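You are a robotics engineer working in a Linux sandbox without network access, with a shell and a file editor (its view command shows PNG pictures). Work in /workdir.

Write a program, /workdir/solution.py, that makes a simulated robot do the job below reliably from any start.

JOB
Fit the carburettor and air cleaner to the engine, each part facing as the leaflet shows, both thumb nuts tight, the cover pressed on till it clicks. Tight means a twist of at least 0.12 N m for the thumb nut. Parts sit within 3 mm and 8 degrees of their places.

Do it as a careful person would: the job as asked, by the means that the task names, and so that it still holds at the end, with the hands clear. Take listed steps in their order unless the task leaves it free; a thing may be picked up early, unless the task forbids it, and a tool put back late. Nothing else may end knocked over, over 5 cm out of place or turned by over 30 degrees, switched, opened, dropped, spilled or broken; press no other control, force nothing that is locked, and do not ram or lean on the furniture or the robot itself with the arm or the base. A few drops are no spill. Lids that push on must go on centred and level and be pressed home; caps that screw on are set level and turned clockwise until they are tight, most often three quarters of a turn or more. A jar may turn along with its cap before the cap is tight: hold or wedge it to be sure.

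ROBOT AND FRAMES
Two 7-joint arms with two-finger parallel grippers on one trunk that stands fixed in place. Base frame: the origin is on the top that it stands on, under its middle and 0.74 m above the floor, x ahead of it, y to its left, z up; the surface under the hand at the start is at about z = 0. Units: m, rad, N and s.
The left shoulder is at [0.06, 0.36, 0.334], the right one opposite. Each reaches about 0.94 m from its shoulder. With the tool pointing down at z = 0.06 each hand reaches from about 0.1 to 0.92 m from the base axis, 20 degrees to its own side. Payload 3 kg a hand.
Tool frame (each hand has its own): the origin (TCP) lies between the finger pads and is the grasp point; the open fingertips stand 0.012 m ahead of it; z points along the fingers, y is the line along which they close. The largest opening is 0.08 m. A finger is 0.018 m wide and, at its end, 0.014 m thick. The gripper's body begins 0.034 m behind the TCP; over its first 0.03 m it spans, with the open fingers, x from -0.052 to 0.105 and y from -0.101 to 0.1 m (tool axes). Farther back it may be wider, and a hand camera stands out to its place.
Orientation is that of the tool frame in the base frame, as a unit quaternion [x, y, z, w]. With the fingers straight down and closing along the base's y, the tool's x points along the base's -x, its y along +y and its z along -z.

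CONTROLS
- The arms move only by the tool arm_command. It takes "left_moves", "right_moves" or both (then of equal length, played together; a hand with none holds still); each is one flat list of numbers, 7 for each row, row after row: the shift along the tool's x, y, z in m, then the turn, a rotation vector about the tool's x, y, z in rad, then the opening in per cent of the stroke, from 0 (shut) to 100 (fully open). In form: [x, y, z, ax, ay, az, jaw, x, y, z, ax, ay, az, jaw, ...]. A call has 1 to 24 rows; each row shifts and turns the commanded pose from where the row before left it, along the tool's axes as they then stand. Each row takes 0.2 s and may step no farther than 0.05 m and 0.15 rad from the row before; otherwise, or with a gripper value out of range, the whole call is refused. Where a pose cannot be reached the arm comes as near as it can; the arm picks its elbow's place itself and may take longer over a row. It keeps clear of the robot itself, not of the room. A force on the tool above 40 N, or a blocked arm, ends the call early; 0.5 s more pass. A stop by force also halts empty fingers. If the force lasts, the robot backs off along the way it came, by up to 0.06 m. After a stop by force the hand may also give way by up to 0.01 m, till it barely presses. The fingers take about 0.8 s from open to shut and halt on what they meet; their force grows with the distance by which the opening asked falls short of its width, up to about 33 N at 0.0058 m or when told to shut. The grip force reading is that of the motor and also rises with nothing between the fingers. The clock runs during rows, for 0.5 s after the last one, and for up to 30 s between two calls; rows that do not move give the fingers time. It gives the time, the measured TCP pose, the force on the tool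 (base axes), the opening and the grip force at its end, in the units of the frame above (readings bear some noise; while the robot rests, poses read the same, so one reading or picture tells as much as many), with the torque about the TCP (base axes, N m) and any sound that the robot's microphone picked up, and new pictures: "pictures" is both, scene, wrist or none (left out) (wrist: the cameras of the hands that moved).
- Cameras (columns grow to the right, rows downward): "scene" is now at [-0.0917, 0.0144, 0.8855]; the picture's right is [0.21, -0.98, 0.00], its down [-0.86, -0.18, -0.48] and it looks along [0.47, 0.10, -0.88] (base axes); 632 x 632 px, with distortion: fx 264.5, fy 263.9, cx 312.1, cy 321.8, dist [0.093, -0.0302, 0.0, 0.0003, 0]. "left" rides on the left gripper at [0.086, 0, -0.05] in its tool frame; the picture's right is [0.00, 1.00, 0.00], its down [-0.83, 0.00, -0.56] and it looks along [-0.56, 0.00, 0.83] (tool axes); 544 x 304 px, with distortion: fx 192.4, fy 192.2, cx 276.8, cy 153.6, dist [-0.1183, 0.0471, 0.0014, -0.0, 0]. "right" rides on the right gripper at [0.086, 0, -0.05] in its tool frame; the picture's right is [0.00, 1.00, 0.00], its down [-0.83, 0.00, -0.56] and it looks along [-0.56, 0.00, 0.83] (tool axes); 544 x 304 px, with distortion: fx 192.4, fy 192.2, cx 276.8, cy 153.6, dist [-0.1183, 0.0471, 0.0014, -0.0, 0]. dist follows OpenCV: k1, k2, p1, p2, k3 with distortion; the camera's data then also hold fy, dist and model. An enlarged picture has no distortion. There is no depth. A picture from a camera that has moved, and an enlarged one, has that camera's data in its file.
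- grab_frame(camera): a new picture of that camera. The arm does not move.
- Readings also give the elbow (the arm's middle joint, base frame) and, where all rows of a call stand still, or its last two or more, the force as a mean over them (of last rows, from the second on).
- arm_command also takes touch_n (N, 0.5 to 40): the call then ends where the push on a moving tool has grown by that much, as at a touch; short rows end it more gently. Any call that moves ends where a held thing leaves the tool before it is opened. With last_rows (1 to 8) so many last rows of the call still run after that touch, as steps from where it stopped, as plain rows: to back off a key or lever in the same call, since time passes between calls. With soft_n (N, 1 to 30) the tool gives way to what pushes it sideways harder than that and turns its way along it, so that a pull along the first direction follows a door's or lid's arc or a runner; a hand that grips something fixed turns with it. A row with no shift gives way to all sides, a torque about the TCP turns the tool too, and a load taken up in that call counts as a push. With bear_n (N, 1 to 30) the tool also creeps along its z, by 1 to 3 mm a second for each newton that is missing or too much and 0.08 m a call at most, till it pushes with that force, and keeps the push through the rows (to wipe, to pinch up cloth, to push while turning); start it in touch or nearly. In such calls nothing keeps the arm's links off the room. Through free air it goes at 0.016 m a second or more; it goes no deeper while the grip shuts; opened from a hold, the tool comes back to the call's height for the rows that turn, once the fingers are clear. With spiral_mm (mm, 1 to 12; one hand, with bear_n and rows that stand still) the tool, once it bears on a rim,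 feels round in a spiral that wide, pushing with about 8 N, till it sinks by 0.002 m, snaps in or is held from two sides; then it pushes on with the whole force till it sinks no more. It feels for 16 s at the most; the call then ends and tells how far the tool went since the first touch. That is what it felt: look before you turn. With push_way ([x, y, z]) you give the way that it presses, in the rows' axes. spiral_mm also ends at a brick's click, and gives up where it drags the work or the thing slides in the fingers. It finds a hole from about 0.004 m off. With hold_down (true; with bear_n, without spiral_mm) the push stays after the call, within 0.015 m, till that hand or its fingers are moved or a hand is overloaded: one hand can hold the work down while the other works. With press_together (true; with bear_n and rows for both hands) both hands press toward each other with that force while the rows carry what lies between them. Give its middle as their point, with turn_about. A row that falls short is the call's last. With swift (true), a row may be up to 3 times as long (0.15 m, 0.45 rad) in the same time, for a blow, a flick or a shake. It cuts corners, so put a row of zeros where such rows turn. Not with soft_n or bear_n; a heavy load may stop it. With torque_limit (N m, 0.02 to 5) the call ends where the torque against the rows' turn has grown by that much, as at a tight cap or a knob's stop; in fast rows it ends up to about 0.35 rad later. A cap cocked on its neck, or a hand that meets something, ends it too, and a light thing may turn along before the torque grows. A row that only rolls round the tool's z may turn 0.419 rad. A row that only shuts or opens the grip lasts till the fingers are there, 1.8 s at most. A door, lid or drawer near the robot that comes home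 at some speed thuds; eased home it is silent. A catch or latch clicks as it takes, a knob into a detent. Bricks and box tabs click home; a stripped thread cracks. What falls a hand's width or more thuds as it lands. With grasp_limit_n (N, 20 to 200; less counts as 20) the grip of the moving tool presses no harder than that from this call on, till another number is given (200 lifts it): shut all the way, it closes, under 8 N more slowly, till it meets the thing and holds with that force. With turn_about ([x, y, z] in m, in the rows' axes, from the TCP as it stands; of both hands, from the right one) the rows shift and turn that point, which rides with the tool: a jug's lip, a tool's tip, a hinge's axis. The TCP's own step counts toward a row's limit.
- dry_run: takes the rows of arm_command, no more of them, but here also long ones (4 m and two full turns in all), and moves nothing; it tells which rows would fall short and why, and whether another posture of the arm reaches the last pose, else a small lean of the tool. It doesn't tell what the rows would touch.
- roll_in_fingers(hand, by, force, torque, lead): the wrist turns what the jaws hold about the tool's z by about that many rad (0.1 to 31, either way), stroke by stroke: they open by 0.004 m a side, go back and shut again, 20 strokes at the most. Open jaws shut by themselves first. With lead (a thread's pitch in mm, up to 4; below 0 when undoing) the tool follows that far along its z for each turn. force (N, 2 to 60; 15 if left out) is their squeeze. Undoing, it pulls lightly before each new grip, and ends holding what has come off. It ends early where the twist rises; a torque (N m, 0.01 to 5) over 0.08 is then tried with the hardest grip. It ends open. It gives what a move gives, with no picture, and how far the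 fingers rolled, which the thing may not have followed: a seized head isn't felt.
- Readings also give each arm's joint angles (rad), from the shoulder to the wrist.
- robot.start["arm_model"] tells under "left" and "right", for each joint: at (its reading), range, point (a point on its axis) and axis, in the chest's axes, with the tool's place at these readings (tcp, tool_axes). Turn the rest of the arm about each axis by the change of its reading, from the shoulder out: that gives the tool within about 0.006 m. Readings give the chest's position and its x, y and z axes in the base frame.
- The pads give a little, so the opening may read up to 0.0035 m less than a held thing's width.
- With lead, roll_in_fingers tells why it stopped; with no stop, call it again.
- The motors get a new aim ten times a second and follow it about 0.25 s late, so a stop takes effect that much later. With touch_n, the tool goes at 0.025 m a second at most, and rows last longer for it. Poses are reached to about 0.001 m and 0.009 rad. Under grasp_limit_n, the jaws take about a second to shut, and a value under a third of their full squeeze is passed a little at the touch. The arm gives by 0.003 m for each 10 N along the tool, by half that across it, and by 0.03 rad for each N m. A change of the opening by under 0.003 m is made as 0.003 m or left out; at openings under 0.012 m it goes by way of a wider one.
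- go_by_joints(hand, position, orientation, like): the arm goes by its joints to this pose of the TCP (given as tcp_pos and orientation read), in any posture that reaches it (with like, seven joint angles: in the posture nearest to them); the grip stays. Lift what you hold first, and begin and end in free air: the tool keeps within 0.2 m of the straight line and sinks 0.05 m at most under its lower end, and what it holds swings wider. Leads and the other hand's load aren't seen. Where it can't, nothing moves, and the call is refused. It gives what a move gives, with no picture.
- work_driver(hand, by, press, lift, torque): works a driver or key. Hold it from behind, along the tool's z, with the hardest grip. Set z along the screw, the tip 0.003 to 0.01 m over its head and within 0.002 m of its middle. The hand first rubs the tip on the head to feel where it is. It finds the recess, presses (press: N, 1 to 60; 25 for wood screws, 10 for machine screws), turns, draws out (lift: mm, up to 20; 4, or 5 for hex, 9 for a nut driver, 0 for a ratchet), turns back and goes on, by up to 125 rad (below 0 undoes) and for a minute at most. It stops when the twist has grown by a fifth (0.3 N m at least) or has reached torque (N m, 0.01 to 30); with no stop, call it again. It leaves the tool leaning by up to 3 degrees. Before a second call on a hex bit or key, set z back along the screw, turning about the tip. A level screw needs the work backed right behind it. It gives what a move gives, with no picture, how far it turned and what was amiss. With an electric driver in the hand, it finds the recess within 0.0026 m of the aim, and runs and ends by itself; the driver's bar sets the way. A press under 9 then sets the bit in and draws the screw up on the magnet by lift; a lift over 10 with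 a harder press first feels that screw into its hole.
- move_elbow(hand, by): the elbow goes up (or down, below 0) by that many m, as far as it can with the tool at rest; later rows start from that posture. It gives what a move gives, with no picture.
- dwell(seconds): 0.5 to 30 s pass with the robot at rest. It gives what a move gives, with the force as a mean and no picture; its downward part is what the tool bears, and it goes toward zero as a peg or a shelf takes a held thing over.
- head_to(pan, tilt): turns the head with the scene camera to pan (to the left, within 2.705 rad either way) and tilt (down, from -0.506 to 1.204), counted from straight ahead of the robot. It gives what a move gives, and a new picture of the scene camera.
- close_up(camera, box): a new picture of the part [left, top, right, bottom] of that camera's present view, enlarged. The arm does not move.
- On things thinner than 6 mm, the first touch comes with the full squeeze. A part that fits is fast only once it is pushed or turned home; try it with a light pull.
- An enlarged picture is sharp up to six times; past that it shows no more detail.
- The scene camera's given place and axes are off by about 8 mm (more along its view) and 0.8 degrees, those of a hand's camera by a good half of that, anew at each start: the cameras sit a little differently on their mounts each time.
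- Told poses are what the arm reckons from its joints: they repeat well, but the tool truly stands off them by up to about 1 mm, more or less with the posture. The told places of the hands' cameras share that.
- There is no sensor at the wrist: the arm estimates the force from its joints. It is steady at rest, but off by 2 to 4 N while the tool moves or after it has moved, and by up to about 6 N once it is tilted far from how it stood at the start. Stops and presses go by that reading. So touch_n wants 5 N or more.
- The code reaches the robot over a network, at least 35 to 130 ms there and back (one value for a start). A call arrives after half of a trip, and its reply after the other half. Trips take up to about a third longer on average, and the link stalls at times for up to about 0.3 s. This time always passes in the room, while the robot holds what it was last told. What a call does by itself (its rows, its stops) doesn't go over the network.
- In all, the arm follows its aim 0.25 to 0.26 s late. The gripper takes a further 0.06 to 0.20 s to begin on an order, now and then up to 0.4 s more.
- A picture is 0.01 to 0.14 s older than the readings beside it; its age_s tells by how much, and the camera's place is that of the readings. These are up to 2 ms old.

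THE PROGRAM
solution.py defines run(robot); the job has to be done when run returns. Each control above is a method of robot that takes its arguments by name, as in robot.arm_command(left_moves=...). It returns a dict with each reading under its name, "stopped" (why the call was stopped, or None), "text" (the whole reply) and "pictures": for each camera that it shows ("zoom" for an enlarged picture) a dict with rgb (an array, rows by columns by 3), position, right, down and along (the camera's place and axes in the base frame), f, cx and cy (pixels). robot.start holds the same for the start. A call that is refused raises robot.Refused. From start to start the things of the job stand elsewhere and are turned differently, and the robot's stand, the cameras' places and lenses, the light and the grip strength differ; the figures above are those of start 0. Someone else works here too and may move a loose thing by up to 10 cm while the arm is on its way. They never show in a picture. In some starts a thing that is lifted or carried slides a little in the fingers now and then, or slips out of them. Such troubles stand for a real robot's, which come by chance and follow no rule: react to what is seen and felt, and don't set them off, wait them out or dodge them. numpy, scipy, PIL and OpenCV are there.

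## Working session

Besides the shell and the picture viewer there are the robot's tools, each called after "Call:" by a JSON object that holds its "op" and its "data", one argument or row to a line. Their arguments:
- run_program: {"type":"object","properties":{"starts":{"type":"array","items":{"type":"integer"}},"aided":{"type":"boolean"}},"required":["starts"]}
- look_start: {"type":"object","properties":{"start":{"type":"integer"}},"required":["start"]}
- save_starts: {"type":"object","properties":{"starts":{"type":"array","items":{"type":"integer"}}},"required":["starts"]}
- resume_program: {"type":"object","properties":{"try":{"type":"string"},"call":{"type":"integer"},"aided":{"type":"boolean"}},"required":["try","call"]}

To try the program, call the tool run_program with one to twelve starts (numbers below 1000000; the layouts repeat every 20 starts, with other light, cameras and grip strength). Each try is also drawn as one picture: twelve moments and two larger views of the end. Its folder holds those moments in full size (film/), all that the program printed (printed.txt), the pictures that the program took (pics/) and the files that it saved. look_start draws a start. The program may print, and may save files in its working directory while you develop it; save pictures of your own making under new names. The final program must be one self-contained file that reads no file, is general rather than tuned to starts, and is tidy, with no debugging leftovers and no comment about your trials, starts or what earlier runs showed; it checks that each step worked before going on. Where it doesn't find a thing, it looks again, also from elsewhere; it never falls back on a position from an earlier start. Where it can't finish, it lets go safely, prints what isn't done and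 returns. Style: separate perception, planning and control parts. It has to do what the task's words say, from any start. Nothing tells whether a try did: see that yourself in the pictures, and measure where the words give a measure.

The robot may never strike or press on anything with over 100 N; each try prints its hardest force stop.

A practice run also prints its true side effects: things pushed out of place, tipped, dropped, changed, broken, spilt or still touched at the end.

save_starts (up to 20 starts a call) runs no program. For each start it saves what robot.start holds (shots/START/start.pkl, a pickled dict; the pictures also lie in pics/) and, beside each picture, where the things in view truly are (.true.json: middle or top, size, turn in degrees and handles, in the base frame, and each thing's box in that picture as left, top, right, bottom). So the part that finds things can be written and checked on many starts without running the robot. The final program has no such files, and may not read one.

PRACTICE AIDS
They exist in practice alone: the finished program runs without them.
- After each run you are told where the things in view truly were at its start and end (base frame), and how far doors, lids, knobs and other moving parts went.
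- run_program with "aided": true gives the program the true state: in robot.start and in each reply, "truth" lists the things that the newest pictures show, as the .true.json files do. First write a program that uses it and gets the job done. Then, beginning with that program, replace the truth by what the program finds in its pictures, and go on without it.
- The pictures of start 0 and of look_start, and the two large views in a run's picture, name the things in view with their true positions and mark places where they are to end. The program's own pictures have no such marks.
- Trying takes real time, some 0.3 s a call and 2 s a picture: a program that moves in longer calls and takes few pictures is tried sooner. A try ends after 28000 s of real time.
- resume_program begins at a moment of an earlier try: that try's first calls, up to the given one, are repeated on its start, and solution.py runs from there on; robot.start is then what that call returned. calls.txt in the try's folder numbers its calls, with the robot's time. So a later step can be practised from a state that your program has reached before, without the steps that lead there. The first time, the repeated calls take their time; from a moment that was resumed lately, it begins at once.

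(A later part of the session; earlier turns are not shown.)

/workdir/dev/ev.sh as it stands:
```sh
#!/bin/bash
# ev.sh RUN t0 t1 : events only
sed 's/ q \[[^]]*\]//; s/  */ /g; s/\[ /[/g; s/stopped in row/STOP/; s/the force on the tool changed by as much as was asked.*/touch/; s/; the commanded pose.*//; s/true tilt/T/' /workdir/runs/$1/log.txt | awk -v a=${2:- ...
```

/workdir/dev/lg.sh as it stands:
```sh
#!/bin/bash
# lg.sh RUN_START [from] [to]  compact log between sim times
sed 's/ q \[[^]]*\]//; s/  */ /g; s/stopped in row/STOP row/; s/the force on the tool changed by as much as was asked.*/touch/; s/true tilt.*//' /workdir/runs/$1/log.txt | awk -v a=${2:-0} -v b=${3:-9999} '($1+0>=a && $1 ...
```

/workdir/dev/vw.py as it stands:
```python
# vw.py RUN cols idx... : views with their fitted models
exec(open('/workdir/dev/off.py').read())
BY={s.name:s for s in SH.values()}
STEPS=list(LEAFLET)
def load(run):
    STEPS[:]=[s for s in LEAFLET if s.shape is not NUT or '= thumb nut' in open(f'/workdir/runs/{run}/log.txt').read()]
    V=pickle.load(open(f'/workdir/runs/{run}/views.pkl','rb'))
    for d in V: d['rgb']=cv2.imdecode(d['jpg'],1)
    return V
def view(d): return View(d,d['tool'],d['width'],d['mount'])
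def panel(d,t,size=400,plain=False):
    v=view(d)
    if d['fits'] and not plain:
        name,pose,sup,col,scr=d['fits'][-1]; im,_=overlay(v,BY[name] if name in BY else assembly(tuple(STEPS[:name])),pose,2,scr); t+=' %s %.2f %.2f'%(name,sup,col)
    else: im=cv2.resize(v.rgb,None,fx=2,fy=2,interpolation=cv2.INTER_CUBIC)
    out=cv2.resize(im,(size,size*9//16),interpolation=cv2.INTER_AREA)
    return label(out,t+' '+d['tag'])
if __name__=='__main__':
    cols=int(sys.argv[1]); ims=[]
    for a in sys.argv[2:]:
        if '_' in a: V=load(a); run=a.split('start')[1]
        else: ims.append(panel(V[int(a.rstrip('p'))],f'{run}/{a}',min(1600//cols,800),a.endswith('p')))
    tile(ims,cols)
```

View /workdir/pics/a.png

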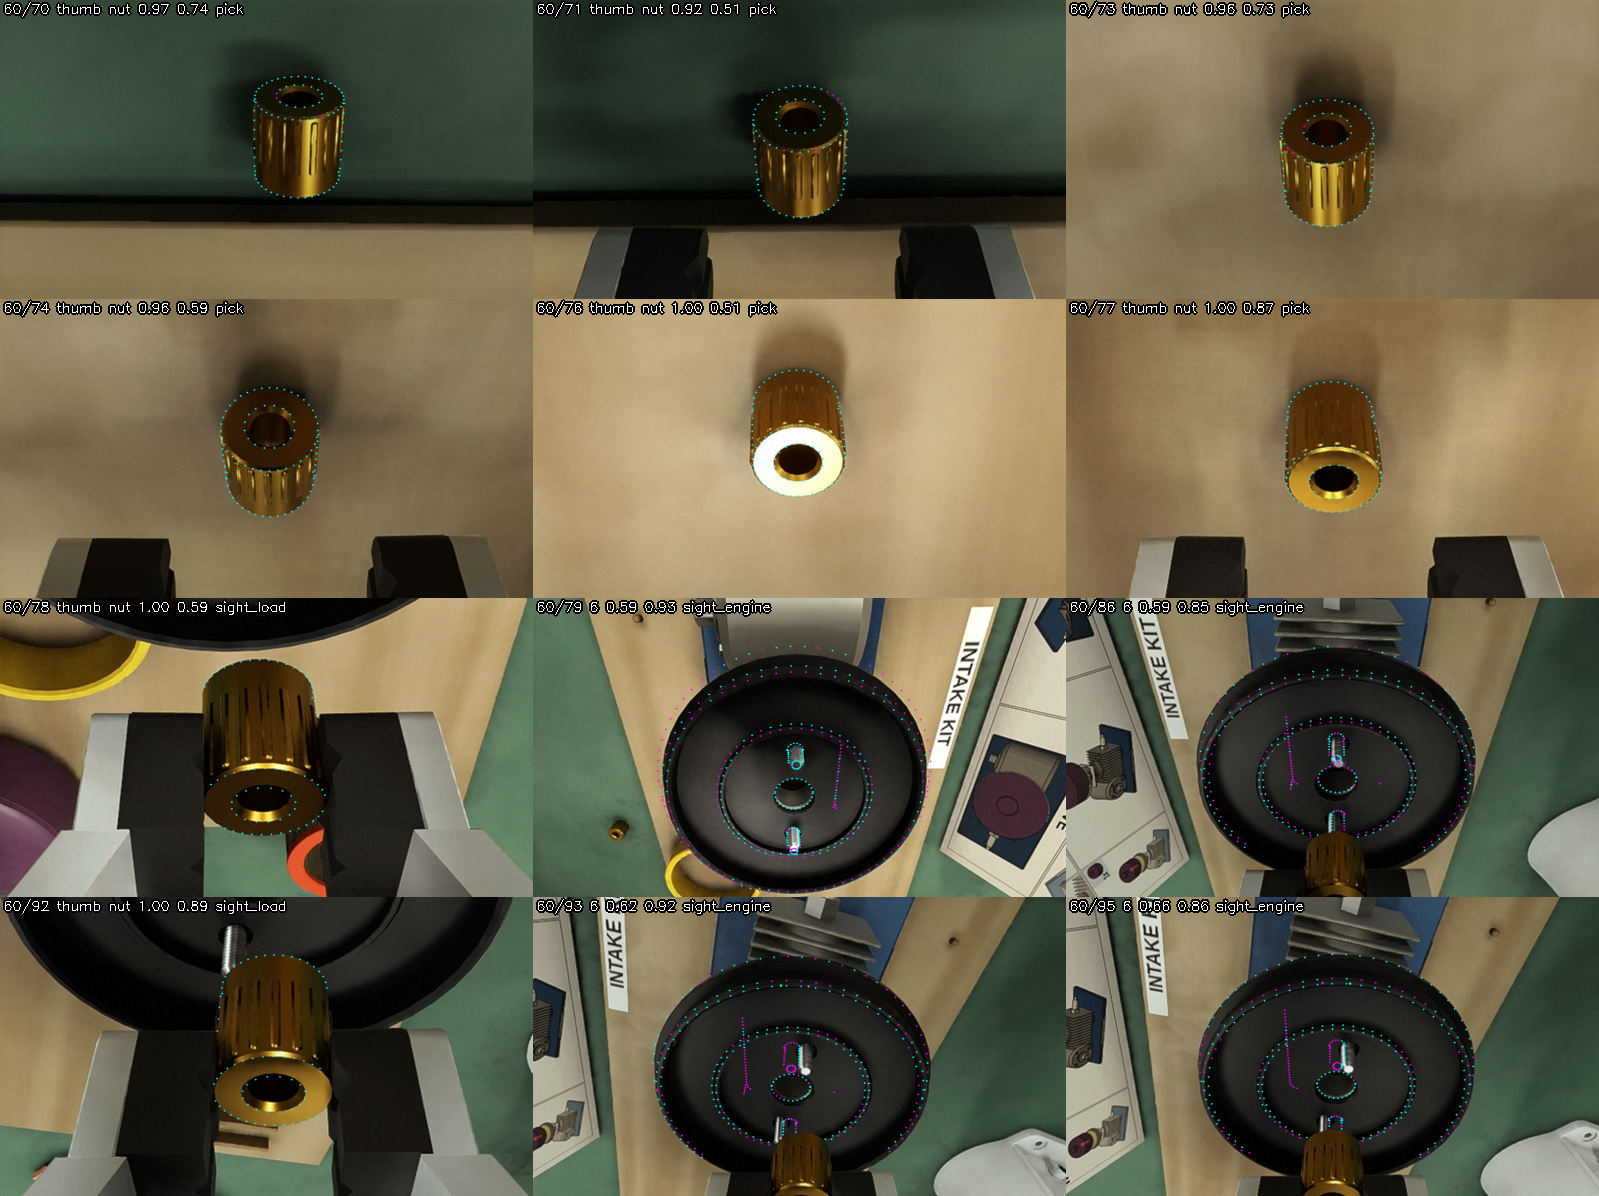

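```bash
cd /workdir && for r in runs/01[678]_*; do awk -v r=$r '/=====/{p=$3" "$4; t0=$1} /grasp_limit_n.: (20|200)/{if($0!~/arm 24/) tg=$1} /left the tool|leaves the tool|slip|slid|thud/{print r, p, "t="$1, "since grip", $1-tg, substr($0,1,90), "...", substr($0,length($0)-170)}' $r/log.txt; done | sed 's/  */ /g' | cut -c1-360; ls runs/018_start78; cat runs/018_start78/printed.txt
```

```text
runs/017_start50 carburettor cpu t=229.6 since grip 1.6 229.6 #193 l arm 4 p [438.6 402.2 126.3] F [-0.2 0.6 0. ] w 0.0 g 22 q [-0.1 -0.1 -0. ... F [-0.2 0.6 0. ] w 0.0 g 22 q [-0.1 -0.1 -0. 2.8 -0. 0.4 -0.4] stopped in row 4 (left hand): the held thing left the tool; the commanded pose is now the measured one
runs/017_start53 baffle plate t=139.1 since grip 1.5 139.1 #112 l arm 5 p [334.7 412.9 102. ] F [-0.1 -0.1 1.1] w 61.9 g 0 q [-0.2 -0.1 -0. ... F [-0.1 -0.1 1.1] w 61.9 g 0 q [-0.2 -0.1 -0. 2.8 -0.1 0.7 -0.1] stopped in row 5 (left hand): the held thing left the tool; the commanded pose is now the measured one
runs/017_start55 filter element t=251.7 since grip 1.3 251.7 #213 r arm 4 p [ 498.2 -328. 120.9] F [-0.1 2.4 -2.1] w 0.5 g 0 q [ 0.1 0.1 0 ... F [-0.1 2.4 -2.1] w 0.5 g 0 q [ 0.1 0.1 0. 2.6 0. 0.4 -0.9] stopped in row 4 (right hand): the held thing left the tool; the commanded pose is now the measured one
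runs/018_start70 filter base t=263.2 since grip 5 263.2 #200 r go_ 0 p [411.8 31.6 290.5] F [ 1.4 -0.7 -0.3] w 20.1 g 0 q [ 0.8 -0. 0.1 ... 4 -0.7 -0.3] w 20.1 g 0 q [ 0.8 -0. 0.1 2.2 -0. 1. -0.5] heard: thud | stopped (right hand): the held thing left the tool; the commanded pose is now the measured one
runs/018_start73 insulator block t=150.0 since grip 1.3 150.0 #128 l arm 4 p [259.8 299.2 84.9] F [ 2.1 4.7 -2. ] w 10.9 g 0 q [ 0.3 0. -0. ... F [ 2.1 4.7 -2. ] w 10.9 g 0 q [ 0.3 0. -0. 2.9 -0. 0.9 0.1] stopped in row 4 (left hand): the held thing left the tool; the commanded pose is now the measured one
runs/018_start73 insulator block t=150.0 since grip 1.3 150.0 PRINT insulator block: a move was stopped (stopped in row 4 (left hand): the held t ... 150.0 PRINT insulator block: a move was stopped (stopped in row 4 (left hand): the held thing left the tool; the commanded pose is now the measured one)
runs/018_start78 carburettor cpu t=204.5 since grip 3 204.5 #175 l arm 5 p [465.6 284.6 299.9] F [ 1.3 -1. -0.3] w 21.0 g 0 q [ 0.3 -0.4 -0.1 ... 0.3] w 21.0 g 0 q [ 0.3 -0.4 -0.1 2.5 -0. 1. -1.9] heard: thud | stopped in row 5 (left hand): the held thing left the tool; the commanded pose is now the measured one
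runs/018_start78 carburettor cpu t=204.5 since grip 3 204.5 PRINT carburettor: a move was stopped (stopped in row 5 (left hand): the held thing ... 204.5 PRINT carburettor: a move was stopped (stopped in row 5 (left hand): the held thing left the tool; the commanded pose is now the measured one)
runs/018_start78 thumb nut t=297.3 since grip 4.8 297.3 #249 r go_ 0 p [265.3 45.4 295.3] F [ 1.4 -0.5 0.7] w 0.0 g 32 q [ 1.2 -0.3 -0. ... 4 -0.5 0.7] w 0.0 g 32 q [ 1.2 -0.3 -0. 2.5 -0.3 0.8 1.2] heard: thud | stopped (right hand): the held thing left the tool; the commanded pose is now the measured one
calls.txt
film
film.png
log.txt
pics
printed.txt
solution.py
views.pkl
insulator block: it lies otherwise than it seemed
carburettor: a move was stopped (stopped in row 5 (left hand): the held thing left the tool; the commanded pose is now the measured one)
thumb nut: the arm fell short
thumb nut: it lies otherwise than it seemed
thumb nut: it does not run down
thumb nut: it is not on the engine
thumb nut: it lies otherwise than it seemed
thumb nut: it is no longer where it was
thumb nut: it is no longer where it was
thumb nut: it lies otherwise than it seemed
thumb nut: it is no longer where it was
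thumb nut: it lies otherwise than it seemed
thumb nut: it is no longer where it was
Stopped: the thumb nut would not go on. Not fitted: thumb nut, filter element, pre-filter sleeve, filter cover.
```

```bash
cd /workdir && python3 dev/vw.py 2 018_start69 8p 37p 38p 41p
```

```text
(no output)
```

View /workdir/pics/a.png

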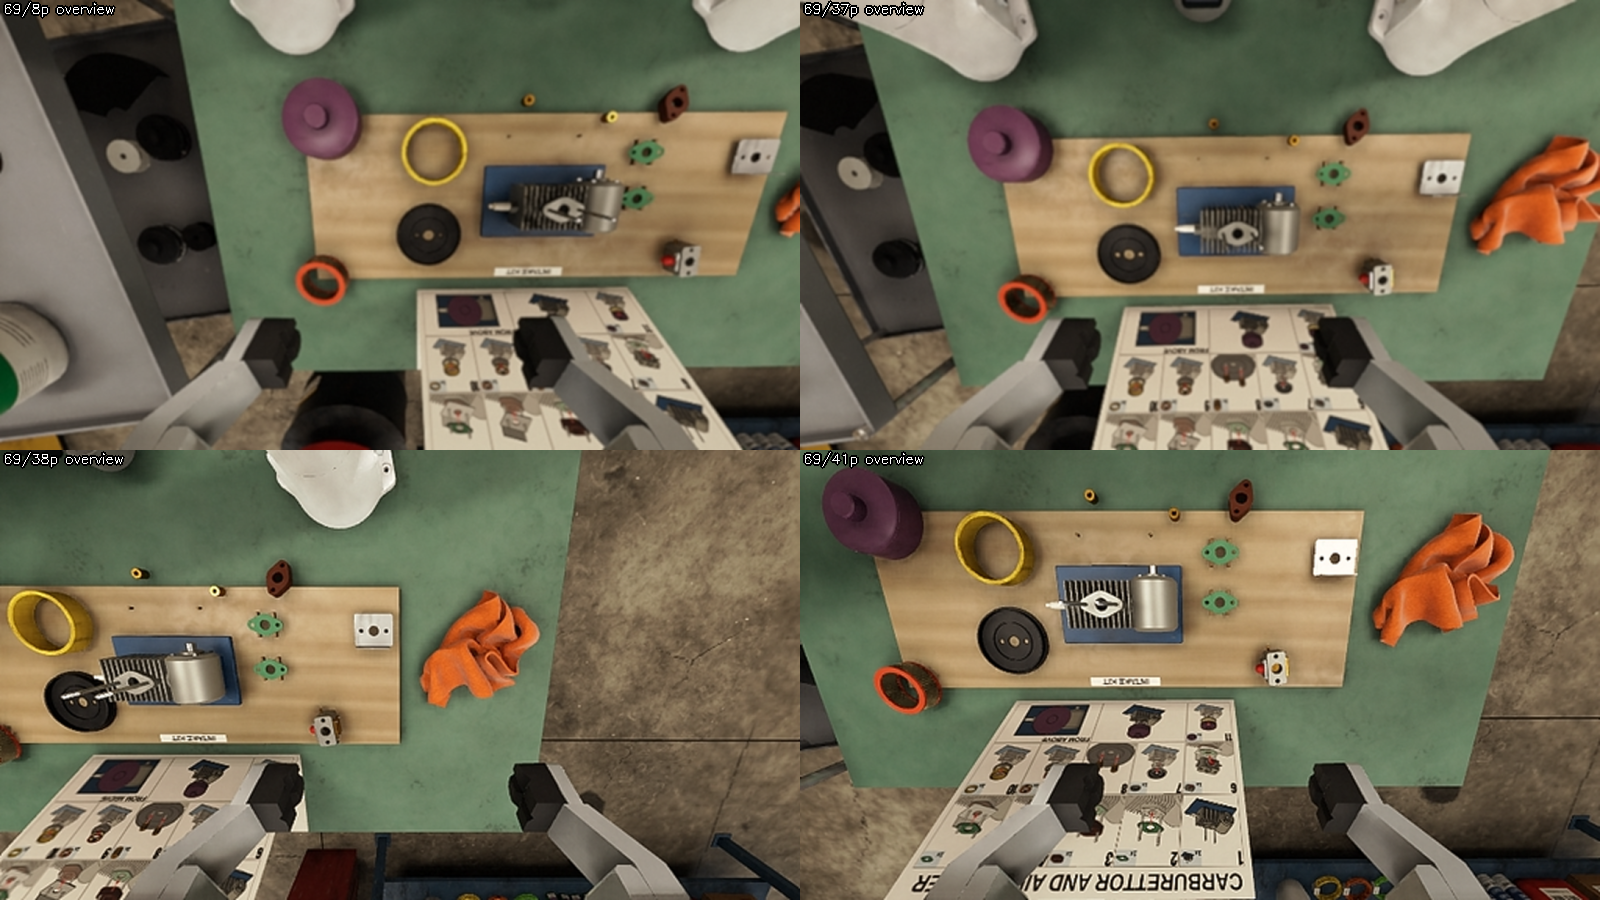

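```bash
cd /workdir && for s in 66 74; do echo == $s; dev/ev.sh 018_start$s 0 9999 | awk '/===== thumb nut/{f=1} /===== filter el/{f=0} f' | grep -v tighten | head -36; done; echo == 78; dev/ev.sh 018_start78 200 225 | head; dev/ev.sh 018_start78 295 330 | head -12;
```

```text
== 66
 239.0 ===== thumb nut cpu 15.2 real 453
 239.0 PLAN thumb nut right angle 0 relpitch 0 tilt 0 cost 1.08 [1.3 -0.4 0. 2.6 0. 1. -0.9]
 242.9 v73 pick track thumb nut sup 0.99 col 0.38 [180. 25.7 8.9] tilt 0.0 yaw 2.4 ERR [-0. -0.3 -0.1] T 0 yaw 162.0
 246.1 v74 pick track thumb nut sup 1.00 col 0.39 [180.3 25.5 9.3] tilt 0.0 yaw 2.4 ERR [0.3 -0.5 0.3] T 0 yaw 162.0
 246.1 v74 pick settle thumb nut sup 0.99 col 0.39 [180.2 25.7 9.1] tilt 0.0 yaw 2.1 ERR [0.2 -0.3 0.1] T 0 yaw 162.0
 254.9 v75 sight_load match thumb nut sup 1.00 col 0.63 [375.8 27.7 237.9] tilt 2.2 yaw -44.9 ERR [-0.2 -1.3 0.9] T 0 yaw 114.0
 254.9 v75 sight_load refine thumb nut sup 0.94 col 0.61 [375.9 27.7 237.8] tilt 0.1 yaw -45.0 ERR [-0.1 -1.3 0.8] T 0 yaw 114.0
 254.9 v76 sight_engine match engine sup 0.63 col 0.88 [375.7 50.1 98.1] tilt 0.0 yaw -89.8 ERR [0.7 0.1 0.1] T 0 yaw -90.0
 256.8 v77 sight_load match thumb nut sup 1.00 col 0.38 [375.2 28.3 187.4] tilt 1.6 yaw -46.0 ERR [0.2 -0.7 0.4] T 1 yaw 113.0
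 256.8 v77 sight_load refine thumb nut sup 0.97 col 0.37 [375.2 28.2 187.4] tilt 0.2 yaw -46.1 ERR [0.2 -0.8 0.4] T 1 yaw 113.0
 259.7 #220 r arm 6 {'touch_n': 11.0} p [375.8 28.6 186.9] F [-0.2 0.8 -2.9] w 15.1 g 31 STOP 6 (right hand): touch
 260.7 v78 sight_load match thumb nut sup 0.98 col 0.21 [375.4 28. 182.1] tilt 4.8 yaw -46.0 ERR [0.4 -0. 1.1] T 3 yaw 113.0
 263.5 #224 r arm 6 {'touch_n': 11.0} p [375.8 28.6 187. ] F [0.5 -1.1 -1.9] w 15.1 g 31 STOP 6 (right hand): touch
 264.5 v79 sight_load match thumb nut sup 1.00 col 0.26 [375.2 28.3 182.6] tilt 1.1 yaw -45.9 ERR [-0.8 -0.7 0.6] T 0 yaw 113.0
 267.3 #228 r arm 6 {'touch_n': 11.0} p [375.3 27.7 182.7] F [0. -0.5 -2. ] w 14.9 g 31 STOP 6 (right hand): touch
 368.3 PRINT thumb nut: the arm fell short
 419.9 #306 r arm 3 p [375.9 28.8 180. ] F [-0.7 -1.1 -0.9] w 14.9 g 31 stops so far: 1, the hardest at 45 N | STOP 2 (right hand): the force on the tool passed its limit
 422.5 ===== thumb nut cpu 18.8 real 1406
 422.5 PLAN thumb nut left angle 0 relpitch 0 tilt 0 cost 0.44 [0.2 -0.4 0. 2.6 0. 1. -0.8]
 431.2 v99 pick track thumb nut sup 0.99 col 0.80 [441.5 271.2 19.8] tilt 0.0 yaw 0.4 ERR [-0.5 0.2 0.8] T 0 yaw 10.0
 434.2 v100 pick track thumb nut sup 1.00 col 0.95 [442.3 270.8 19. ] tilt 0.0 yaw 0.5 ERR [0.3 -0.2 0. ] T 0 yaw 10.0
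 434.2 v100 pick settle thumb nut sup 0.98 col 0.95 [441.9 271.1 19.5] tilt 0.0 yaw 0.4 ERR [-0.1 0.1 0.5] T 0 yaw 10.0
 442.8 v101 sight_load match thumb nut sup 0.97 col 0.74 [374.9 71. 242.2] tilt 0.9 yaw -45.1 ERR [-1.1 -0. 1.2] T 0 yaw -36.0
 442.8 v101 sight_load refine thumb nut sup 0.99 col 0.72 [374.9 71.7 242.5] tilt 0.5 yaw -45.1 ERR [-1.1 0.7 1.5] T 0 yaw -36.0
 442.8 v102 sight_engine match engine sup 0.74 col 0.30 [373.8 50.3 98.1] tilt 0.0 yaw -90.0 ERR [-1.2 0.3 0.1] T 0 yaw -90.0
 444.9 v103 sight_load match thumb nut sup 0.97 col 0.72 [374.1 71.6 191.3] tilt 0.7 yaw -44.1 ERR [0.1 -0.4 0.3] T 0 yaw -35.0
 444.9 v103 sight_load refine thumb nut sup 0.96 col 0.70 [374.1 71.8 191.3] tilt 0.3 yaw -44.1 ERR [0.1 -0.2 0.3] T 0 yaw -35.0
 448.9 #329 l arm 3 {'touch_n': 11.0} p [374.6 72.1 181.6] F [4.3 0.2 0.9] w 15.4 g 31 stops so far: 1, the hardest at 45 N | STOP 3 (left hand): touch
== 74
 284.4 ===== thumb nut cpu 15.8 real 567
 284.4 PLAN thumb nut right angle 0 relpitch 0 tilt 0 cost 1.64 [1.2 -0. -0. 2.2 -0. 1. 1.2]
 290.1 v74 pick track thumb nut sup 0.98 col 0.34 [252.9 131.8 18.8] tilt 0.0 yaw 0.0 ERR [-0.1 0.8 -0.2] T 0 yaw 75.0
 293.0 v75 pick track thumb nut sup 0.98 col 0.44 [253.2 132. 18.5] tilt 0.0 yaw 0.2 ERR [0.2 1. -0.5] T 0 yaw 75.0
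 293.0 v75 pick settle thumb nut sup 0.96 col 0.45 [253.1 131.9 18.6] tilt 0.0 yaw 0.6 ERR [0.1 0.9 -0.4] T 0 yaw 75.0
 303.3 v76 sight_load match thumb nut sup 0.99 col 0.73 [372. 29.4 237.2] tilt 2.4 yaw 88.7 ERR [-2. 1.4 0.2] T 0 yaw 164.0
 303.3 v77 sight_engine match engine sup 0.68 col 0.95 [374.1 51.1 97.9] tilt 0.0 yaw -90.6 ERR [-0.9 1.1 -0.1] T 0 yaw -90.0
 305.0 v78 sight_load match thumb nut sup 0.97 col 0.50 [374.1 29.4 187.5] tilt 0.6 yaw 89.5 ERR [-0.9 1.4 -0.5] T 2 yaw 164.0
 305.0 v78 sight_load refine thumb nut sup 0.97 col 0.48 [374.2 29.2 187.5] tilt 0.2 yaw 89.4 ERR [-0.8 1.2 -0.5] T 2 yaw 164.0
 307.9 #248 r arm 6 {'touch_n': 11.0} p [374.7 28.3 183.4] F [1.3 -1.2 3.1] w 15.1 g 34 STOP 6 (right hand): touch
 409.0 PRINT thumb nut: the arm fell short
 458.7 #326 r arm 3 p [374.7 29.1 180.1] F [0.3 -0.9 0.6] w 14.8 g 34 stops so far: 1, the hardest at 41 N | STOP 3 (right hand): the force on the tool passed its limit a
 461.6 ===== thumb nut cpu 19.1 real 1313
 461.6 PLAN thumb nut left angle 0 relpitch 0 tilt 0 cost 1.22 [1.3 -0.2 -0. 2.3 -0. 1. -0.7]
 471.6 v98 pick track thumb nut sup 0.99 col 0.39 [166.7 -121.2 9.2] tilt 0.0 yaw 2.0 ERR [-0.3 -0.2 0.2] T 0 yaw 9.0
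 474.9 v99 pick track thumb nut sup 1.00 col 0.24 [165.9 -120.9 9.5] tilt 0.0 yaw 2.1 ERR [-1.1 0.1 0.5] T 0 yaw 9.0
 474.9 v99 pick settle thumb nut sup 0.86 col 0.24 [166.3 -120.8 9.7] tilt 0.0 yaw -3.4 ERR [-0.7 0.2 0.7] T 0 yaw 9.0
 483.5 v100 sight_load match thumb nut sup 0.96 col 0.67 [372.9 73.7 241.6] tilt 0.8 yaw 44.7 ERR [-1.1 -0.3 0.6] T 0 yaw 51.0
 483.5 v100 sight_load refine thumb nut sup 0.98 col 0.63 [373.3 73.8 241.6] tilt 0.1 yaw 44.6 ERR [-0.7 -0.2 0.6] T 0 yaw 51.0
 483.5 v101 sight_engine match engine sup 0.70 col 0.17 [374.7 50.6 98.6] tilt 0.0 yaw -90.6 ERR [-0.3 -0.4 0.6] T 0 yaw -90.0
 485.3 v102 sight_load match thumb nut sup 0.96 col 0.52 [374.2 72.2 191.8] tilt 2.1 yaw 45.8 ERR [-0.8 -0.8 0.8] T 0 yaw 52.0
 485.3 v102 sight_load refine thumb nut sup 0.97 col 0.40 [374.3 72.5 191.9] tilt 0.3 yaw 45.5 ERR [-0.7 -0.5 0.9] T 0 yaw 52.0
 488.9 #349 l arm 3 {'touch_n': 11.0} p [374.9 72.4 183.2] F [-1.3 -0.2 2. ] w 15.1 g 34 stops so far: 1, the hardest at 41 N | STOP 2 (left hand): touch
== 78
 204.5 #175 l arm 5 p [465.6 284.6 299.9] F [1.3 -1. -0.3] w 21.0 g 0 heard: thud | STOP 5 (left hand): the held thing left the tool
 204.5 PRINT carburettor: a move was stopped (STOP 5 (left hand): the held thing left the tool
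 213.6 v69 seek identify carburettor sup 0.35 col 0.25 [489.1 49.8 26.6] tilt 18.6 yaw 84.0 ERR [34. -232. -2.8] T 0 yaw -33.0
 213.6 v70 seek identify carburettor sup 0.18 col 0.19 [368.4 -329.8 29.8] tilt 0.0 yaw -179.9 ERR [-91.7 -601.3 2.8] T 0 yaw -33.0
 213.6 v71 seek identify carburettor sup 0.30 col 0.11 [285.8 101.6 25.5] tilt 10.8 yaw -72.6 ERR [-183.9 -177.7 -0.1] T 0 yaw -33.0
 219.9 v73 seek identify carburettor sup 0.92 col 0.91 [467.7 284. 26. ] tilt 0.0 yaw -32.5 ERR [0. -0.2 -1. ] T 0 yaw -33.0
 219.9 PLAN carburettor left angle 90 relpitch 0 tilt 0 cost 0.33 [0.2 -0.4 -0.1 2.5 -0. 1. -1.9]
 297.3 #249 r go_ 0 p [265.3 45.4 295.3] F [1.4 -0.5 0.7] w 0.0 g 32 heard: thud | stopped (right hand): the held thing left the tool
 297.3 PRINT thumb nut: the arm fell short
 301.6 v89 seek identify thumb nut sup 0.99 col 0.56 [240.6 119.4 18.1] tilt 0.0 yaw 0.7 ERR [-0.4 1.4 -0.9] T 180 yaw -164.0
 301.6 PLAN thumb nut right angle 0 relpitch 0 tilt 0 cost 1.39 [1.2 -0.1 -0. 2.2 -0. 1. 1.2]
 306.2 v90 pick track thumb nut sup 1.00 col 0.50 [239.5 117.7 20.7] tilt 0.0 yaw 0.4 ERR [-1.5 -0.3 1.7] T 180 yaw -164.0
 309.1 v91 pick track thumb nut sup 1.00 col 0.49 [239.7 117.6 19.3] tilt 0.0 yaw 0.4 ERR [-1.3 -0.4 0.3] T 180 yaw -164.0
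 309.1 v91 pick settle thumb nut sup 0.99 col 0.50 [240.8 117.7 18.5] tilt 0.0 yaw -0.3 ERR [-0.2 -0.3 -0.5] T 180 yaw -164.0
 319.3 v92 sight_load match thumb nut sup 1.00 col 0.58 [374.6 26.9 239.1] tilt 1.9 yaw 90.0 ERR [-0.4 -1.1 1.1] T 180 yaw -73.0
 319.3 v93 sight_engine match engine sup 0.77 col 0.76 [375. 49.3 98.1] tilt 0.0 yaw -90.2 ERR [0. -0.7 0.1] T 0 yaw -90.0
 321.1 v94 sight_load match thumb nut sup 1.00 col 0.34 [374.5 27.6 187.9] tilt 0.2 yaw 90.0 ERR [-0.5 -0.4 0.9] T 178 yaw -76.0
 321.1 v94 sight_load refine thumb nut sup 1.00 col 0.34 [374.5 27.7 187.9] tilt 0.1 yaw 90.0 ERR [-0.5 -0.3 0.9] T 178 yaw -76.0
 325.1 #274 r arm 2 {'touch_n': 11.0} p [374.7 28. 175.5] F [0.2 -0.1 1.5] w 14.7 g 41 STOP 2 (right hand): touch
```

```bash
cd /workdir && echo 53; dev/lg.sh 017_start53 132 160 | head -20; echo 55; dev/lg.sh 017_start55 246 270 | head -16; echo 50;  dev/lg.sh 017_start50 222 250 | head -14; echo 73; dev/lg.sh 018_start73 144 170 | head -16
```

```text
53
 133.1 #107 l arm 3 p [312.8 414.5 49.2] F [ 0.1 -0.9 1.9] w 80.2 g 0 
 133.1 v43 pick track baffle plate sup 0.95 col 0.33 [300.6 415. 19.9] tilt 0.0 yaw -90.0 ERR [1.6 0. 0.1] 
 133.1 v43 pick refine baffle plate sup 0.95 col 0.33 [300.6 415. 19.8] tilt 0.2 yaw -90.1 ERR [ 1.6 0. -0. ] 
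 133.1 v43 pick settle baffle plate sup 0.95 col 0.33 [300.6 415. 19.8] tilt 0.0 yaw -90.1 ERR [1.6 0. 0. ] 
 134.1 #109 l arm 1 p [310.7 414.7 45.2] F [ 0.2 -0.6 0.4] w 80.2 g 0 
 135.8 #110 l arm 5 {'touch_n': 7.0} p [303.7 415. 26.6] F [ 0.1 -0.6 0.7] w 80.2 g 0 
 137.6 #111 l arm 2 {'grasp_limit_n': 20.0} p [303.7 415. 26.6] F [-0.1 -0.5 0.8] w 67.6 g 18 
 139.1 #112 l arm 5 p [334.7 412.9 102. ] F [-0.1 -0.1 1.1] w 61.9 g 0 STOP row 5 (left hand): the held thing left the tool; the commanded pose is now the measured one
 139.1 PRINT baffle plate: the arm met something
 140.1 #113 l arm 2 p [334.7 412.9 101.9] F [ 0.3 -0.3 1.4] w 36.9 g 0 
 141.3 #114 l arm 2 p [334.6 412.9 101.6] F [ 0.8 -0.1 1.4] w 44.5 g 0 
 144.2 #115 l arm 11 p [383.3 422.9 300.5] F [-0.8 0. 0.2] w 44.5 g 0 
 146.2 #116 l go_ 0 p [299.8 659.7 380.6] F [-0.5 -0.6 0.8] w 44.5 g 0 
 149.1 #117 r go_ 0 p [ 364.5 -189.9 420.5] F [ 0.6 -1.4 0. ] w 80.2 g 0 
 149.1 v45 seek identify baffle plate sup 0.45 col 0.33 [515.3 75.4 16.2] tilt 4.0 yaw -90.3 ERR [ 186.3 -338.6 -2.6] 
 149.1 v46 seek identify baffle plate sup 0.33 col 0.02 [ 519.1 -132.4 17.3] tilt 0.0 yaw -92.6 ERR [ 190.1 -546.4 -1.5] 
 152.7 #121 r go_ 0 p [ 299.9 -660.6 379.9] F [-1.1 1.4 0.9] w 80.2 g 0 
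 155.3 #122 l go_ 0 p [364.8 289.9 420.3] F [ 0.1 -0.3 1.9] w 44.5 g 0 
 155.3 v48 seek identify baffle plate sup 0.75 col 0.97 [327.9 416.9 12.3] tilt 9.4 yaw -90.2 ERR [-1.1 2.9 -6.5] 
 157.6 #125 l go_ 0 p [300. 411.3 265.1] F [ 0.1 -0.5 0.3] w 44.5 g 0 
55
 246.3 #208 r arm 3 p [ 498.7 -327.2 68. ] F [-0.2 2.1 0. ] w 21.8 g 0 
 246.3 v69 pick track filter element sup 0.89 col 0.87 [ 463.4 -305.7 26. ] tilt 0.4 yaw -1.8 ERR [ 0.4 1.3 -0. ] 
 246.3 v69 pick refine filter element sup 0.82 col 0.87 [ 463.6 -306.2 26.2] tilt 0.3 yaw -2.6 ERR [0.6 0.8 0.2] 
 246.3 v69 pick settle filter element sup 0.82 col 0.87 [ 463.6 -306.2 26.3] tilt 0.0 yaw -2.7 ERR [0.6 0.8 0.3] 
 247.2 #210 r arm 1 p [ 498.1 -328.4 63.2] F [-0.7 2.7 -0.8] w 21.8 g 0 
 248.7 #211 r arm 4 {'touch_n': 7.0} p [ 497.9 -328.4 43.3] F [ 0.7 1.1 -1. ] w 21.8 g 0 
 250.4 #212 r arm 2 {'grasp_limit_n': 20.0} p [ 497.9 -328.4 43.2] F [ 0.8 1.2 -0.9] w 10.2 g 21 
 251.7 #213 r arm 4 p [ 498.2 -328. 120.9] F [-0.1 2.4 -2.1] w 0.5 g 0 STOP row 4 (right hand): the held thing left the tool; the commanded pose is now the measured one
 251.7 PRINT filter element: the arm met something
 252.7 #214 r arm 2 p [ 498.3 -328.1 120.8] F [-0.3 2.3 -2. ] w 0.5 g 0 
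 253.8 #215 r arm 2 p [ 498.3 -328.1 120.8] F [-0.2 2.4 -2. ] w 9.1 g 0 
 254.6 #216 r arm 1 p [ 498.4 -328.9 121.2] F [ 0.1 3.4 -1.9] w 9.1 g 0 
 256.2 #217 r arm 5 p [ 497.4 -328.7 300.2] F [ 0.8 1.7 -1.9] w 9.1 g 0 
 258.7 #218 r go_ 0 p [ 364.9 -189.3 420.2] F [0.2 2.1 0.1] w 9.1 g 0 
 258.7 v71 seek identify filter element sup 0.98 col 1.00 [ 472. -311.8 23.5] tilt 0.0 yaw 0.8 ERR [ 0. 0.2 -2.5] 
 258.7 PLAN filter element right angle 0 relpitch 0 tilt 0 cost 0.17 [ 0.1 -0.3 0. 2.4 0. 1. -1. ]
50
 222.3 #186 l arm 5 p [438.5 402.1 126.1] F [0.1 1.1 0.2] w 73.9 g 0 
 222.3 v65 pick track carburettor sup 0.82 col 0.33 [439.1 402.3 27.6] tilt 0.0 yaw 71.5 ERR [1.6 0. 0.6] 
 223.7 #188 l arm 3 p [439.1 402.1 71.5] F [0.1 1. 1.1] w 73.9 g 0 
 223.7 v66 pick track carburettor sup 0.95 col 0.06 [438.8 402.1 27.7] tilt 0.0 yaw 71.5 ERR [ 1.3 -0.2 0.7] 
 223.7 v66 pick refine carburettor sup 0.85 col 0.06 [439.3 402. 27.4] tilt 0.9 yaw 71.0 ERR [ 1.7 -0.3 0.5] 
 223.7 v66 pick settle carburettor sup 0.83 col 0.06 [439. 402.2 27.6] tilt 0.0 yaw 71.5 ERR [ 1.5 -0.1 0.6] 
 224.7 #190 l arm 1 p [438.9 402. 67. ] F [-0.4 1.2 0.8] w 73.9 g 0 
 226.3 #191 l arm 5 {'touch_n': 7.0} p [439.7 402.2 46.9] F [0.7 0.3 0.5] w 73.9 g 0 
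 228.0 #192 l arm 2 {'grasp_limit_n': 200} p [439.4 402.3 46.8] F [0.5 0. 0.2] w 58.0 g 28 
 229.6 #193 l arm 4 p [438.6 402.2 126.3] F [-0.2 0.6 0. ] w 0.0 g 22 STOP row 4 (left hand): the held thing left the tool; the commanded pose is now the measured one
 229.6 PRINT carburettor: the arm met something
 230.6 #194 l arm 2 p [438.8 402.2 126.4] F [0.2 0.5 0.6] w 0.0 g 22 
 231.7 #195 l arm 2 p [438.8 402.2 126.3] F [0.1 0.3 0.5] w 8.1 g 0 
 232.5 #196 l arm 1 p [438.8 402.2 126.3] F [0.1 0.5 0.5] w 8.1 g 0 
73
 145.1 #123 l arm 12 {'touch_n': 11.0} p [227.2 309.5 40.2] F [3.4 1.2 1.1] w 54.4 g 0 
 145.1 v59 pick track insulator block sup 0.88 col 1.00 [209.3 315.2 13.6] tilt 14.2 yaw 136.2 ERR [ 0.3 -0.8 -0.4] 
 145.1 v59 pick refine insulator block sup 0.86 col 1.00 [209.8 315.4 13.2] tilt 15.1 yaw 136.8 ERR [ 0.8 -0.6 -0.8] 
 145.1 v59 pick settle insulator block sup 0.86 col 1.00 [209.8 315.4 13.2] tilt 15.1 yaw 136.8 ERR [ 0.8 -0.6 -0.8] 
 146.0 #125 l arm 1 p [224.7 311. 37.7] F [ 0.7 1.2 -0.3] w 54.4 g 0 
 147.4 #126 l arm 4 {'touch_n': 7.0} p [212.8 314.7 21.9] F [1.5 2.5 0.5] w 54.4 g 0 
 148.7 #127 l arm 2 {'grasp_limit_n': 200} p [212.8 314.6 21.9] F [1.5 2.4 0.6] w 37.8 g 43 
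 150.0 #128 l arm 4 p [259.8 299.2 84.9] F [ 2.1 4.7 -2. ] w 10.9 g 0 STOP row 4 (left hand): the held thing left the tool; the commanded pose is now the measured one
 150.0 PRINT insulator block: a move was stopped (STOP row 4 (left hand): the held thing left the tool; the commanded pose is now the measured one)
 150.9 #129 l arm 2 p [259.8 299.2 84.8] F [ 1. 3.4 -1.3] w 0.0 g 33 
 152.1 #130 l arm 2 p [259.7 299.2 84.7] F [ 0.9 3.3 -1.2] w 8.0 g 0 
 152.9 #131 l arm 1 p [259.7 299.2 84.7] F [ 1. 3.4 -1.3] w 8.0 g 0 
 154.8 #132 l arm 7 p [375.3 263.3 300. ] F [ 1.1 3. -1. ] w 8.0 g 0 
 157.6 #133 l go_ 0 p [299.9 659.8 380.1] F [-0.8 1.4 -2.4] w 8.0 g 0 
 160.5 #134 r go_ 0 p [ 364.7 -190.4 420. ] F [ 0.8 0.3 -2.1] w 80.0 g 0 
 160.5 v61 seek identify insulator block sup 0.37 col 0.10 [ 448.8 -312.6 16.2] tilt 22.9 yaw 46.2 ERR [ 209.8 -619.6 -1.8] 
```

```bash
cd /workdir && cat dev/t4.py; dev/lg.sh 018_start66 345 425 | cut -c1-190 | head -60
```

```text
exec(open('/workdir/dev/off.py').read())
import os
L=pickle.load(open('dev/layouts.pkl','rb'))
def scene_of(n):
    T=L[n]; y0=[t for t in T if t['name']=='filter base'][0]['centre'][1]+.195; y0=round(y0*20)/20
    sc=Scene(); sc.engine=sc.bench=shift(.375,y0,.098)@turn(z=-np.pi/2)
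    for name,sh in SH.items():
        ts=[t for t in T if t['name']==name]
        for part,t in zip([p for p in sc.parts if p.shape is sh],ts):
            c=np.array(t['centre'])
            if sh is BAFFLE: c[2]=.02
            lean=turn(y=-t['tilt']*DEG) if c[0]<.4 else turn(y=t['tilt']*DEG)
            if sh in(COVER,ELEMENT) and abs(c[1]-y0)>.37 and .25<c[0]<.5: lean=turn(x=t['tilt']*DEG)
            if sh is NUT and t['tilt']>60: part.pose=frame(c)@turn(z=t['yaw']*DEG)@ON_SIDE@frame(-sh.middle); continue
            part.pose=frame(c)@lean@turn(z=t['yaw']*DEG)@frame(-sh.middle)
    return sc
if __name__=='__main__':
  for n in map(int,sys.argv[1:]):
    sc=scene_of(n); pl=Planner(pickle.load(open(f'shots/{n}/start.pkl','rb')),sc); print('layout',n)
    for step,part in zip(LEAFLET,sc.parts):
        if part.pose is None: print('  missing',step.shape.name); part.pose=sc.seat(step); part.step=step; continue
        t0=time.time(); seat=sc.seat(step)
        for kind,errand in enumerate([pl.to_engine(step)]+pl.to_board(part)):
            f=next(pl.transfers(part,errand),None)
            if f:
                d=pl.delivery(f.side,part,f.grip,f.hold,errand); g=part.pose@f.hold
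                print('  %-17s %.1fs kind %d %-5s ang %3d relpitch %3.0f tilt %2.0f cost %.2f+%.2f drop %2.0f back %3.0f'%(step.shape.name,time.time()-t0,kind,f.side,f.grip.angle,180-tilt(f.hold)/DEG,180-tilt(g)/DEG,f.cost,d.cost,d.drop*1000,np.linalg.norm((d.gate-d.goal@f.hold)[:2,3])*1000),f.joints.round(1),d.goal[:3,3]*1000 if kind else '')
                break
        else: print('  %-17s %.1fs NONE'%(step.shape.name,time.time()-t0))
        part.pose=seat; part.step=step
        if os.environ.get('PUSH') and step.shape is not NUT:
            w=pl.push('left',part); print('       push',w and ((w.goal[:3,3]-sc.engine[:3,3])*1000-(0,0,12),w.drop*1000-step.shape.height*1000))
 345.2 #259 r arm 24 {'grasp_limit_n': 200} p [374.9 28.1 175.7] F [ 0.1 -1.3 -0.6] w 25.9 g 0 
 345.2 v92 tighten refine thumb nut sup 0.98 col 0.14 [375.5 27.7 165.7] tilt 0.0 yaw -89.9 ERR [ 0.5 -0.3 0.7] 
 350.6 #261 r arm 23 p [375.1 27.4 244.4] F [-0.1 -1. -2.1] w 25.9 g 0 
 351.7 #262 r arm 3 p [375. 27.6 199.7] F [ 0.1 0.1 -2.4] w 25.9 g 0 
 353.1 #263 r arm 4 {'touch_n': 7.0} p [375.2 28.1 179.5] F [ 0.3 -0.2 -2. ] w 25.9 g 0 
 354.6 #264 r arm 2 {'grasp_limit_n': 200} p [375.3 27.9 179.5] F [ 0.7 -0.8 -1.8] w 15.4 g 30 
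 354.6 FRICTION
 355.8 #265 r arm 3 p [375.3 27.9 179.5] F [ 0.1 -1.1 0.9] w 15.4 g 31 
 357.0 #266 r arm 3 p [375.3 27.9 179.5] F [-1.1 -2.6 5.5] w 15.4 g 31 
 358.1 #267 r arm 3 p [375.3 28. 179.5] F [-2.1 -3.3 7.7] w 15.4 g 31 
 359.3 #268 r arm 3 p [375.3 28. 179.5] F [-3.2 -4.9 12.3] w 15.4 g 32 
 360.5 #269 r arm 3 p [375.3 28. 179.4] F [-3.9 -5.6 14.3] w 15.4 g 31 
 361.7 #270 r arm 3 p [375.4 28.2 179. ] F [-4.3 -5.8 15.4] w 15.4 g 31 
 362.9 #271 r arm 3 p [375.9 28.7 177.8] F [-1.5 -4.9 16.6] w 15.4 g 32 
 364.1 #272 r arm 3 p [376. 28.4 176.6] F [-1.4 -2.8 17.3] w 15.4 g 31 
 365.3 #273 r arm 3 p [376.1 29. 175.1] F [-1. -2.2 18.1] w 15.4 g 31 
 366.9 #274 r arm 2 p [376.1 29. 175. ] F [ 0.5 0.5 -1. ] w 26.4 g 0 
 368.3 #275 r arm 4 p [374.5 27. 236.2] F [-0.4 -1.8 -0.9] w 26.4 g 0 
 368.3 PRINT thumb nut: the arm fell short
 368.3 v93 <genexpr> refine thumb nut sup 0.97 col 0.06 [375.5 28.1 165.2] tilt 1.9 yaw -89.9 ERR [0.5 0.1 0.2] 
 368.3 v93 <genexpr> refine thumb nut sup 0.51 col 0.25 [375.4 27.9 170.1] tilt 2.4 yaw -90.0 ERR [ 0.4 -0.1 5.1] 
 370.6 #277 r go_ 0 p [347.3 27.6 250.9] F [-0.4 -0.6 -1.3] w 26.4 g 0 
 370.6 v94 <genexpr> refine thumb nut sup 1.00 col 0.30 [375.5 28.3 165.5] tilt 2.0 yaw -90.0 ERR [0.5 0.3 0.5] 
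 370.6 v94 <genexpr> refine thumb nut sup 0.52 col 0.47 [375.3 28.1 169.7] tilt 2.6 yaw -90.0 ERR [0.3 0.1 4.7] 
 372.8 #279 r go_ 0 p [375.4 27.9 245.1] F [-1.4 0.1 -2.2] w 26.4 g 0 
 374.0 #280 r arm 3 p [375.2 28.1 200.5] F [-0.1 0.8 -0.9] w 26.4 g 0 
 374.0 v95 tighten match thumb nut sup 0.99 col 0.21 [375.1 27.7 165.9] tilt 0.0 yaw -89.9 ERR [ 0.1 -0.3 0.9] 
 374.9 #282 r arm 1 p [375.3 27.8 197.5] F [ 0. 0.2 -1.2] w 26.4 g 0 
 376.5 #283 r arm 5 {'touch_n': 7.0} p [375.2 28. 175.9] F [-0.8 -1. -0.5] w 26.4 g 0 
 378.5 #284 r arm 7 p [375.2 28.2 175.7] F [ 1.8 -1. -2.2] w 26.4 g 0 
 384.5 #285 r arm 24 {'grasp_limit_n': 200} p [374.6 28.4 175.5] F [-0.7 -1.3 -1.5] w 25.9 g 0 
 384.5 v96 tighten refine thumb nut sup 0.99 col 0.19 [375.2 27.7 165.5] tilt 0.0 yaw -89.9 ERR [ 0.2 -0.3 0.5] 
 390.4 #287 r arm 24 {'grasp_limit_n': 200} p [374.9 28.2 175.7] F [ 0.4 -1.2 -0.6] w 25.9 g 0 
 390.4 v97 tighten refine thumb nut sup 0.97 col 0.13 [375.2 27.6 165.5] tilt 0.0 yaw -89.9 ERR [ 0.2 -0.4 0.5] 
 396.6 #289 r arm 24 {'grasp_limit_n': 200} p [374.9 28.1 175.9] F [-2.6 -0.1 -2.1] w 25.7 g 0 
 396.6 v98 tighten refine thumb nut sup 1.00 col 0.16 [375.2 27.6 165.5] tilt 0.0 yaw -89.9 ERR [ 0.2 -0.4 0.5] 
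 401.9 #291 r arm 23 p [374.6 27.9 244.4] F [-0.3 0.6 0.5] w 25.7 g 0 
 403.1 #292 r arm 3 p [375. 28.1 199.9] F [-0.6 -0.7 0.6] w 25.7 g 0 
 404.5 #293 r arm 4 {'touch_n': 7.0} p [375.7 28.6 179.9] F [-0.7 -1.2 -1.3] w 25.7 g 0 
 405.9 #294 r arm 2 {'grasp_limit_n': 200} p [375.8 28.5 180. ] F [ 0.2 -1. -1.4] w 14.9 g 31 
 405.9 FRICTION
 407.1 #295 r arm 3 p [375.8 28.5 180. ] F [-1.1 -2.1 1.7] w 14.9 g 31 
 408.2 #296 r arm 3 p [375.8 28.5 180. ] F [-2.1 -3.5 6.2] w 14.9 g 31 
 409.4 #297 r arm 3 p [375.8 28.6 180. ] F [-2.9 -4.6 8.7] w 14.9 g 31 
 410.6 #298 r arm 3 p [375.8 28.6 180. ] F [-4.1 -5.8 12.9] w 14.9 g 31 
 411.8 #299 r arm 3 p [375.8 28.6 180. ] F [-4.7 -6.7 15.5] w 14.9 g 31 
 413.0 #300 r arm 3 p [375.8 28.6 180. ] F [-6. -8.2 20.2] w 14.9 g 31 
 414.2 #301 r arm 3 p [375.8 28.7 180. ] F [-6.9 -9.3 22.5] w 14.9 g 32 
 415.4 #302 r arm 3 p [375.9 28.7 180. ] F [ -8.2 -10.5 27.2] w 14.9 g 31 
 416.6 #303 r arm 3 p [375.9 28.7 180. ] F [-5.6 -7.7 27.9] w 14.9 g 32 
 417.8 #304 r arm 3 p [375.9 28.7 180. ] F [-6.8 -9.5 32.7] w 14.9 g 31 
 419.0 #305 r arm 3 p [375.9 28.8 180. ] F [ -7.8 -10.2 35.1] w 14.9 g 31 
 419.9 #306 r arm 3 p [375.9 28.8 180. ] F [-0.7 -1.1 -0.9] w 14.9 g 31 stops so far: 1, the hardest at 45 N | STOP row 2 (right hand): the force on the tool passed its limit at 45 N (the re
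 421.1 #307 r arm 2 p [375.9 28.8 179.9] F [ 0.5 -1.3 -1.1] w 25.9 g 0 stops so far: 1, the hardest at 45 N
 422.5 #308 r arm 4 p [375.1 27.7 245.1] F [ 0.8 -1.7 0.1] w 25.9 g 0 stops so far: 1, the hardest at 45 N
 422.5 ===== thumb nut cpu 18.8 real 1406
 422.5 PLAN thumb nut left angle 0 relpitch 0 tilt 0 cost 0.44 [ 0.2 -0.4 0. 2.6 0. 1. -0.8]
```

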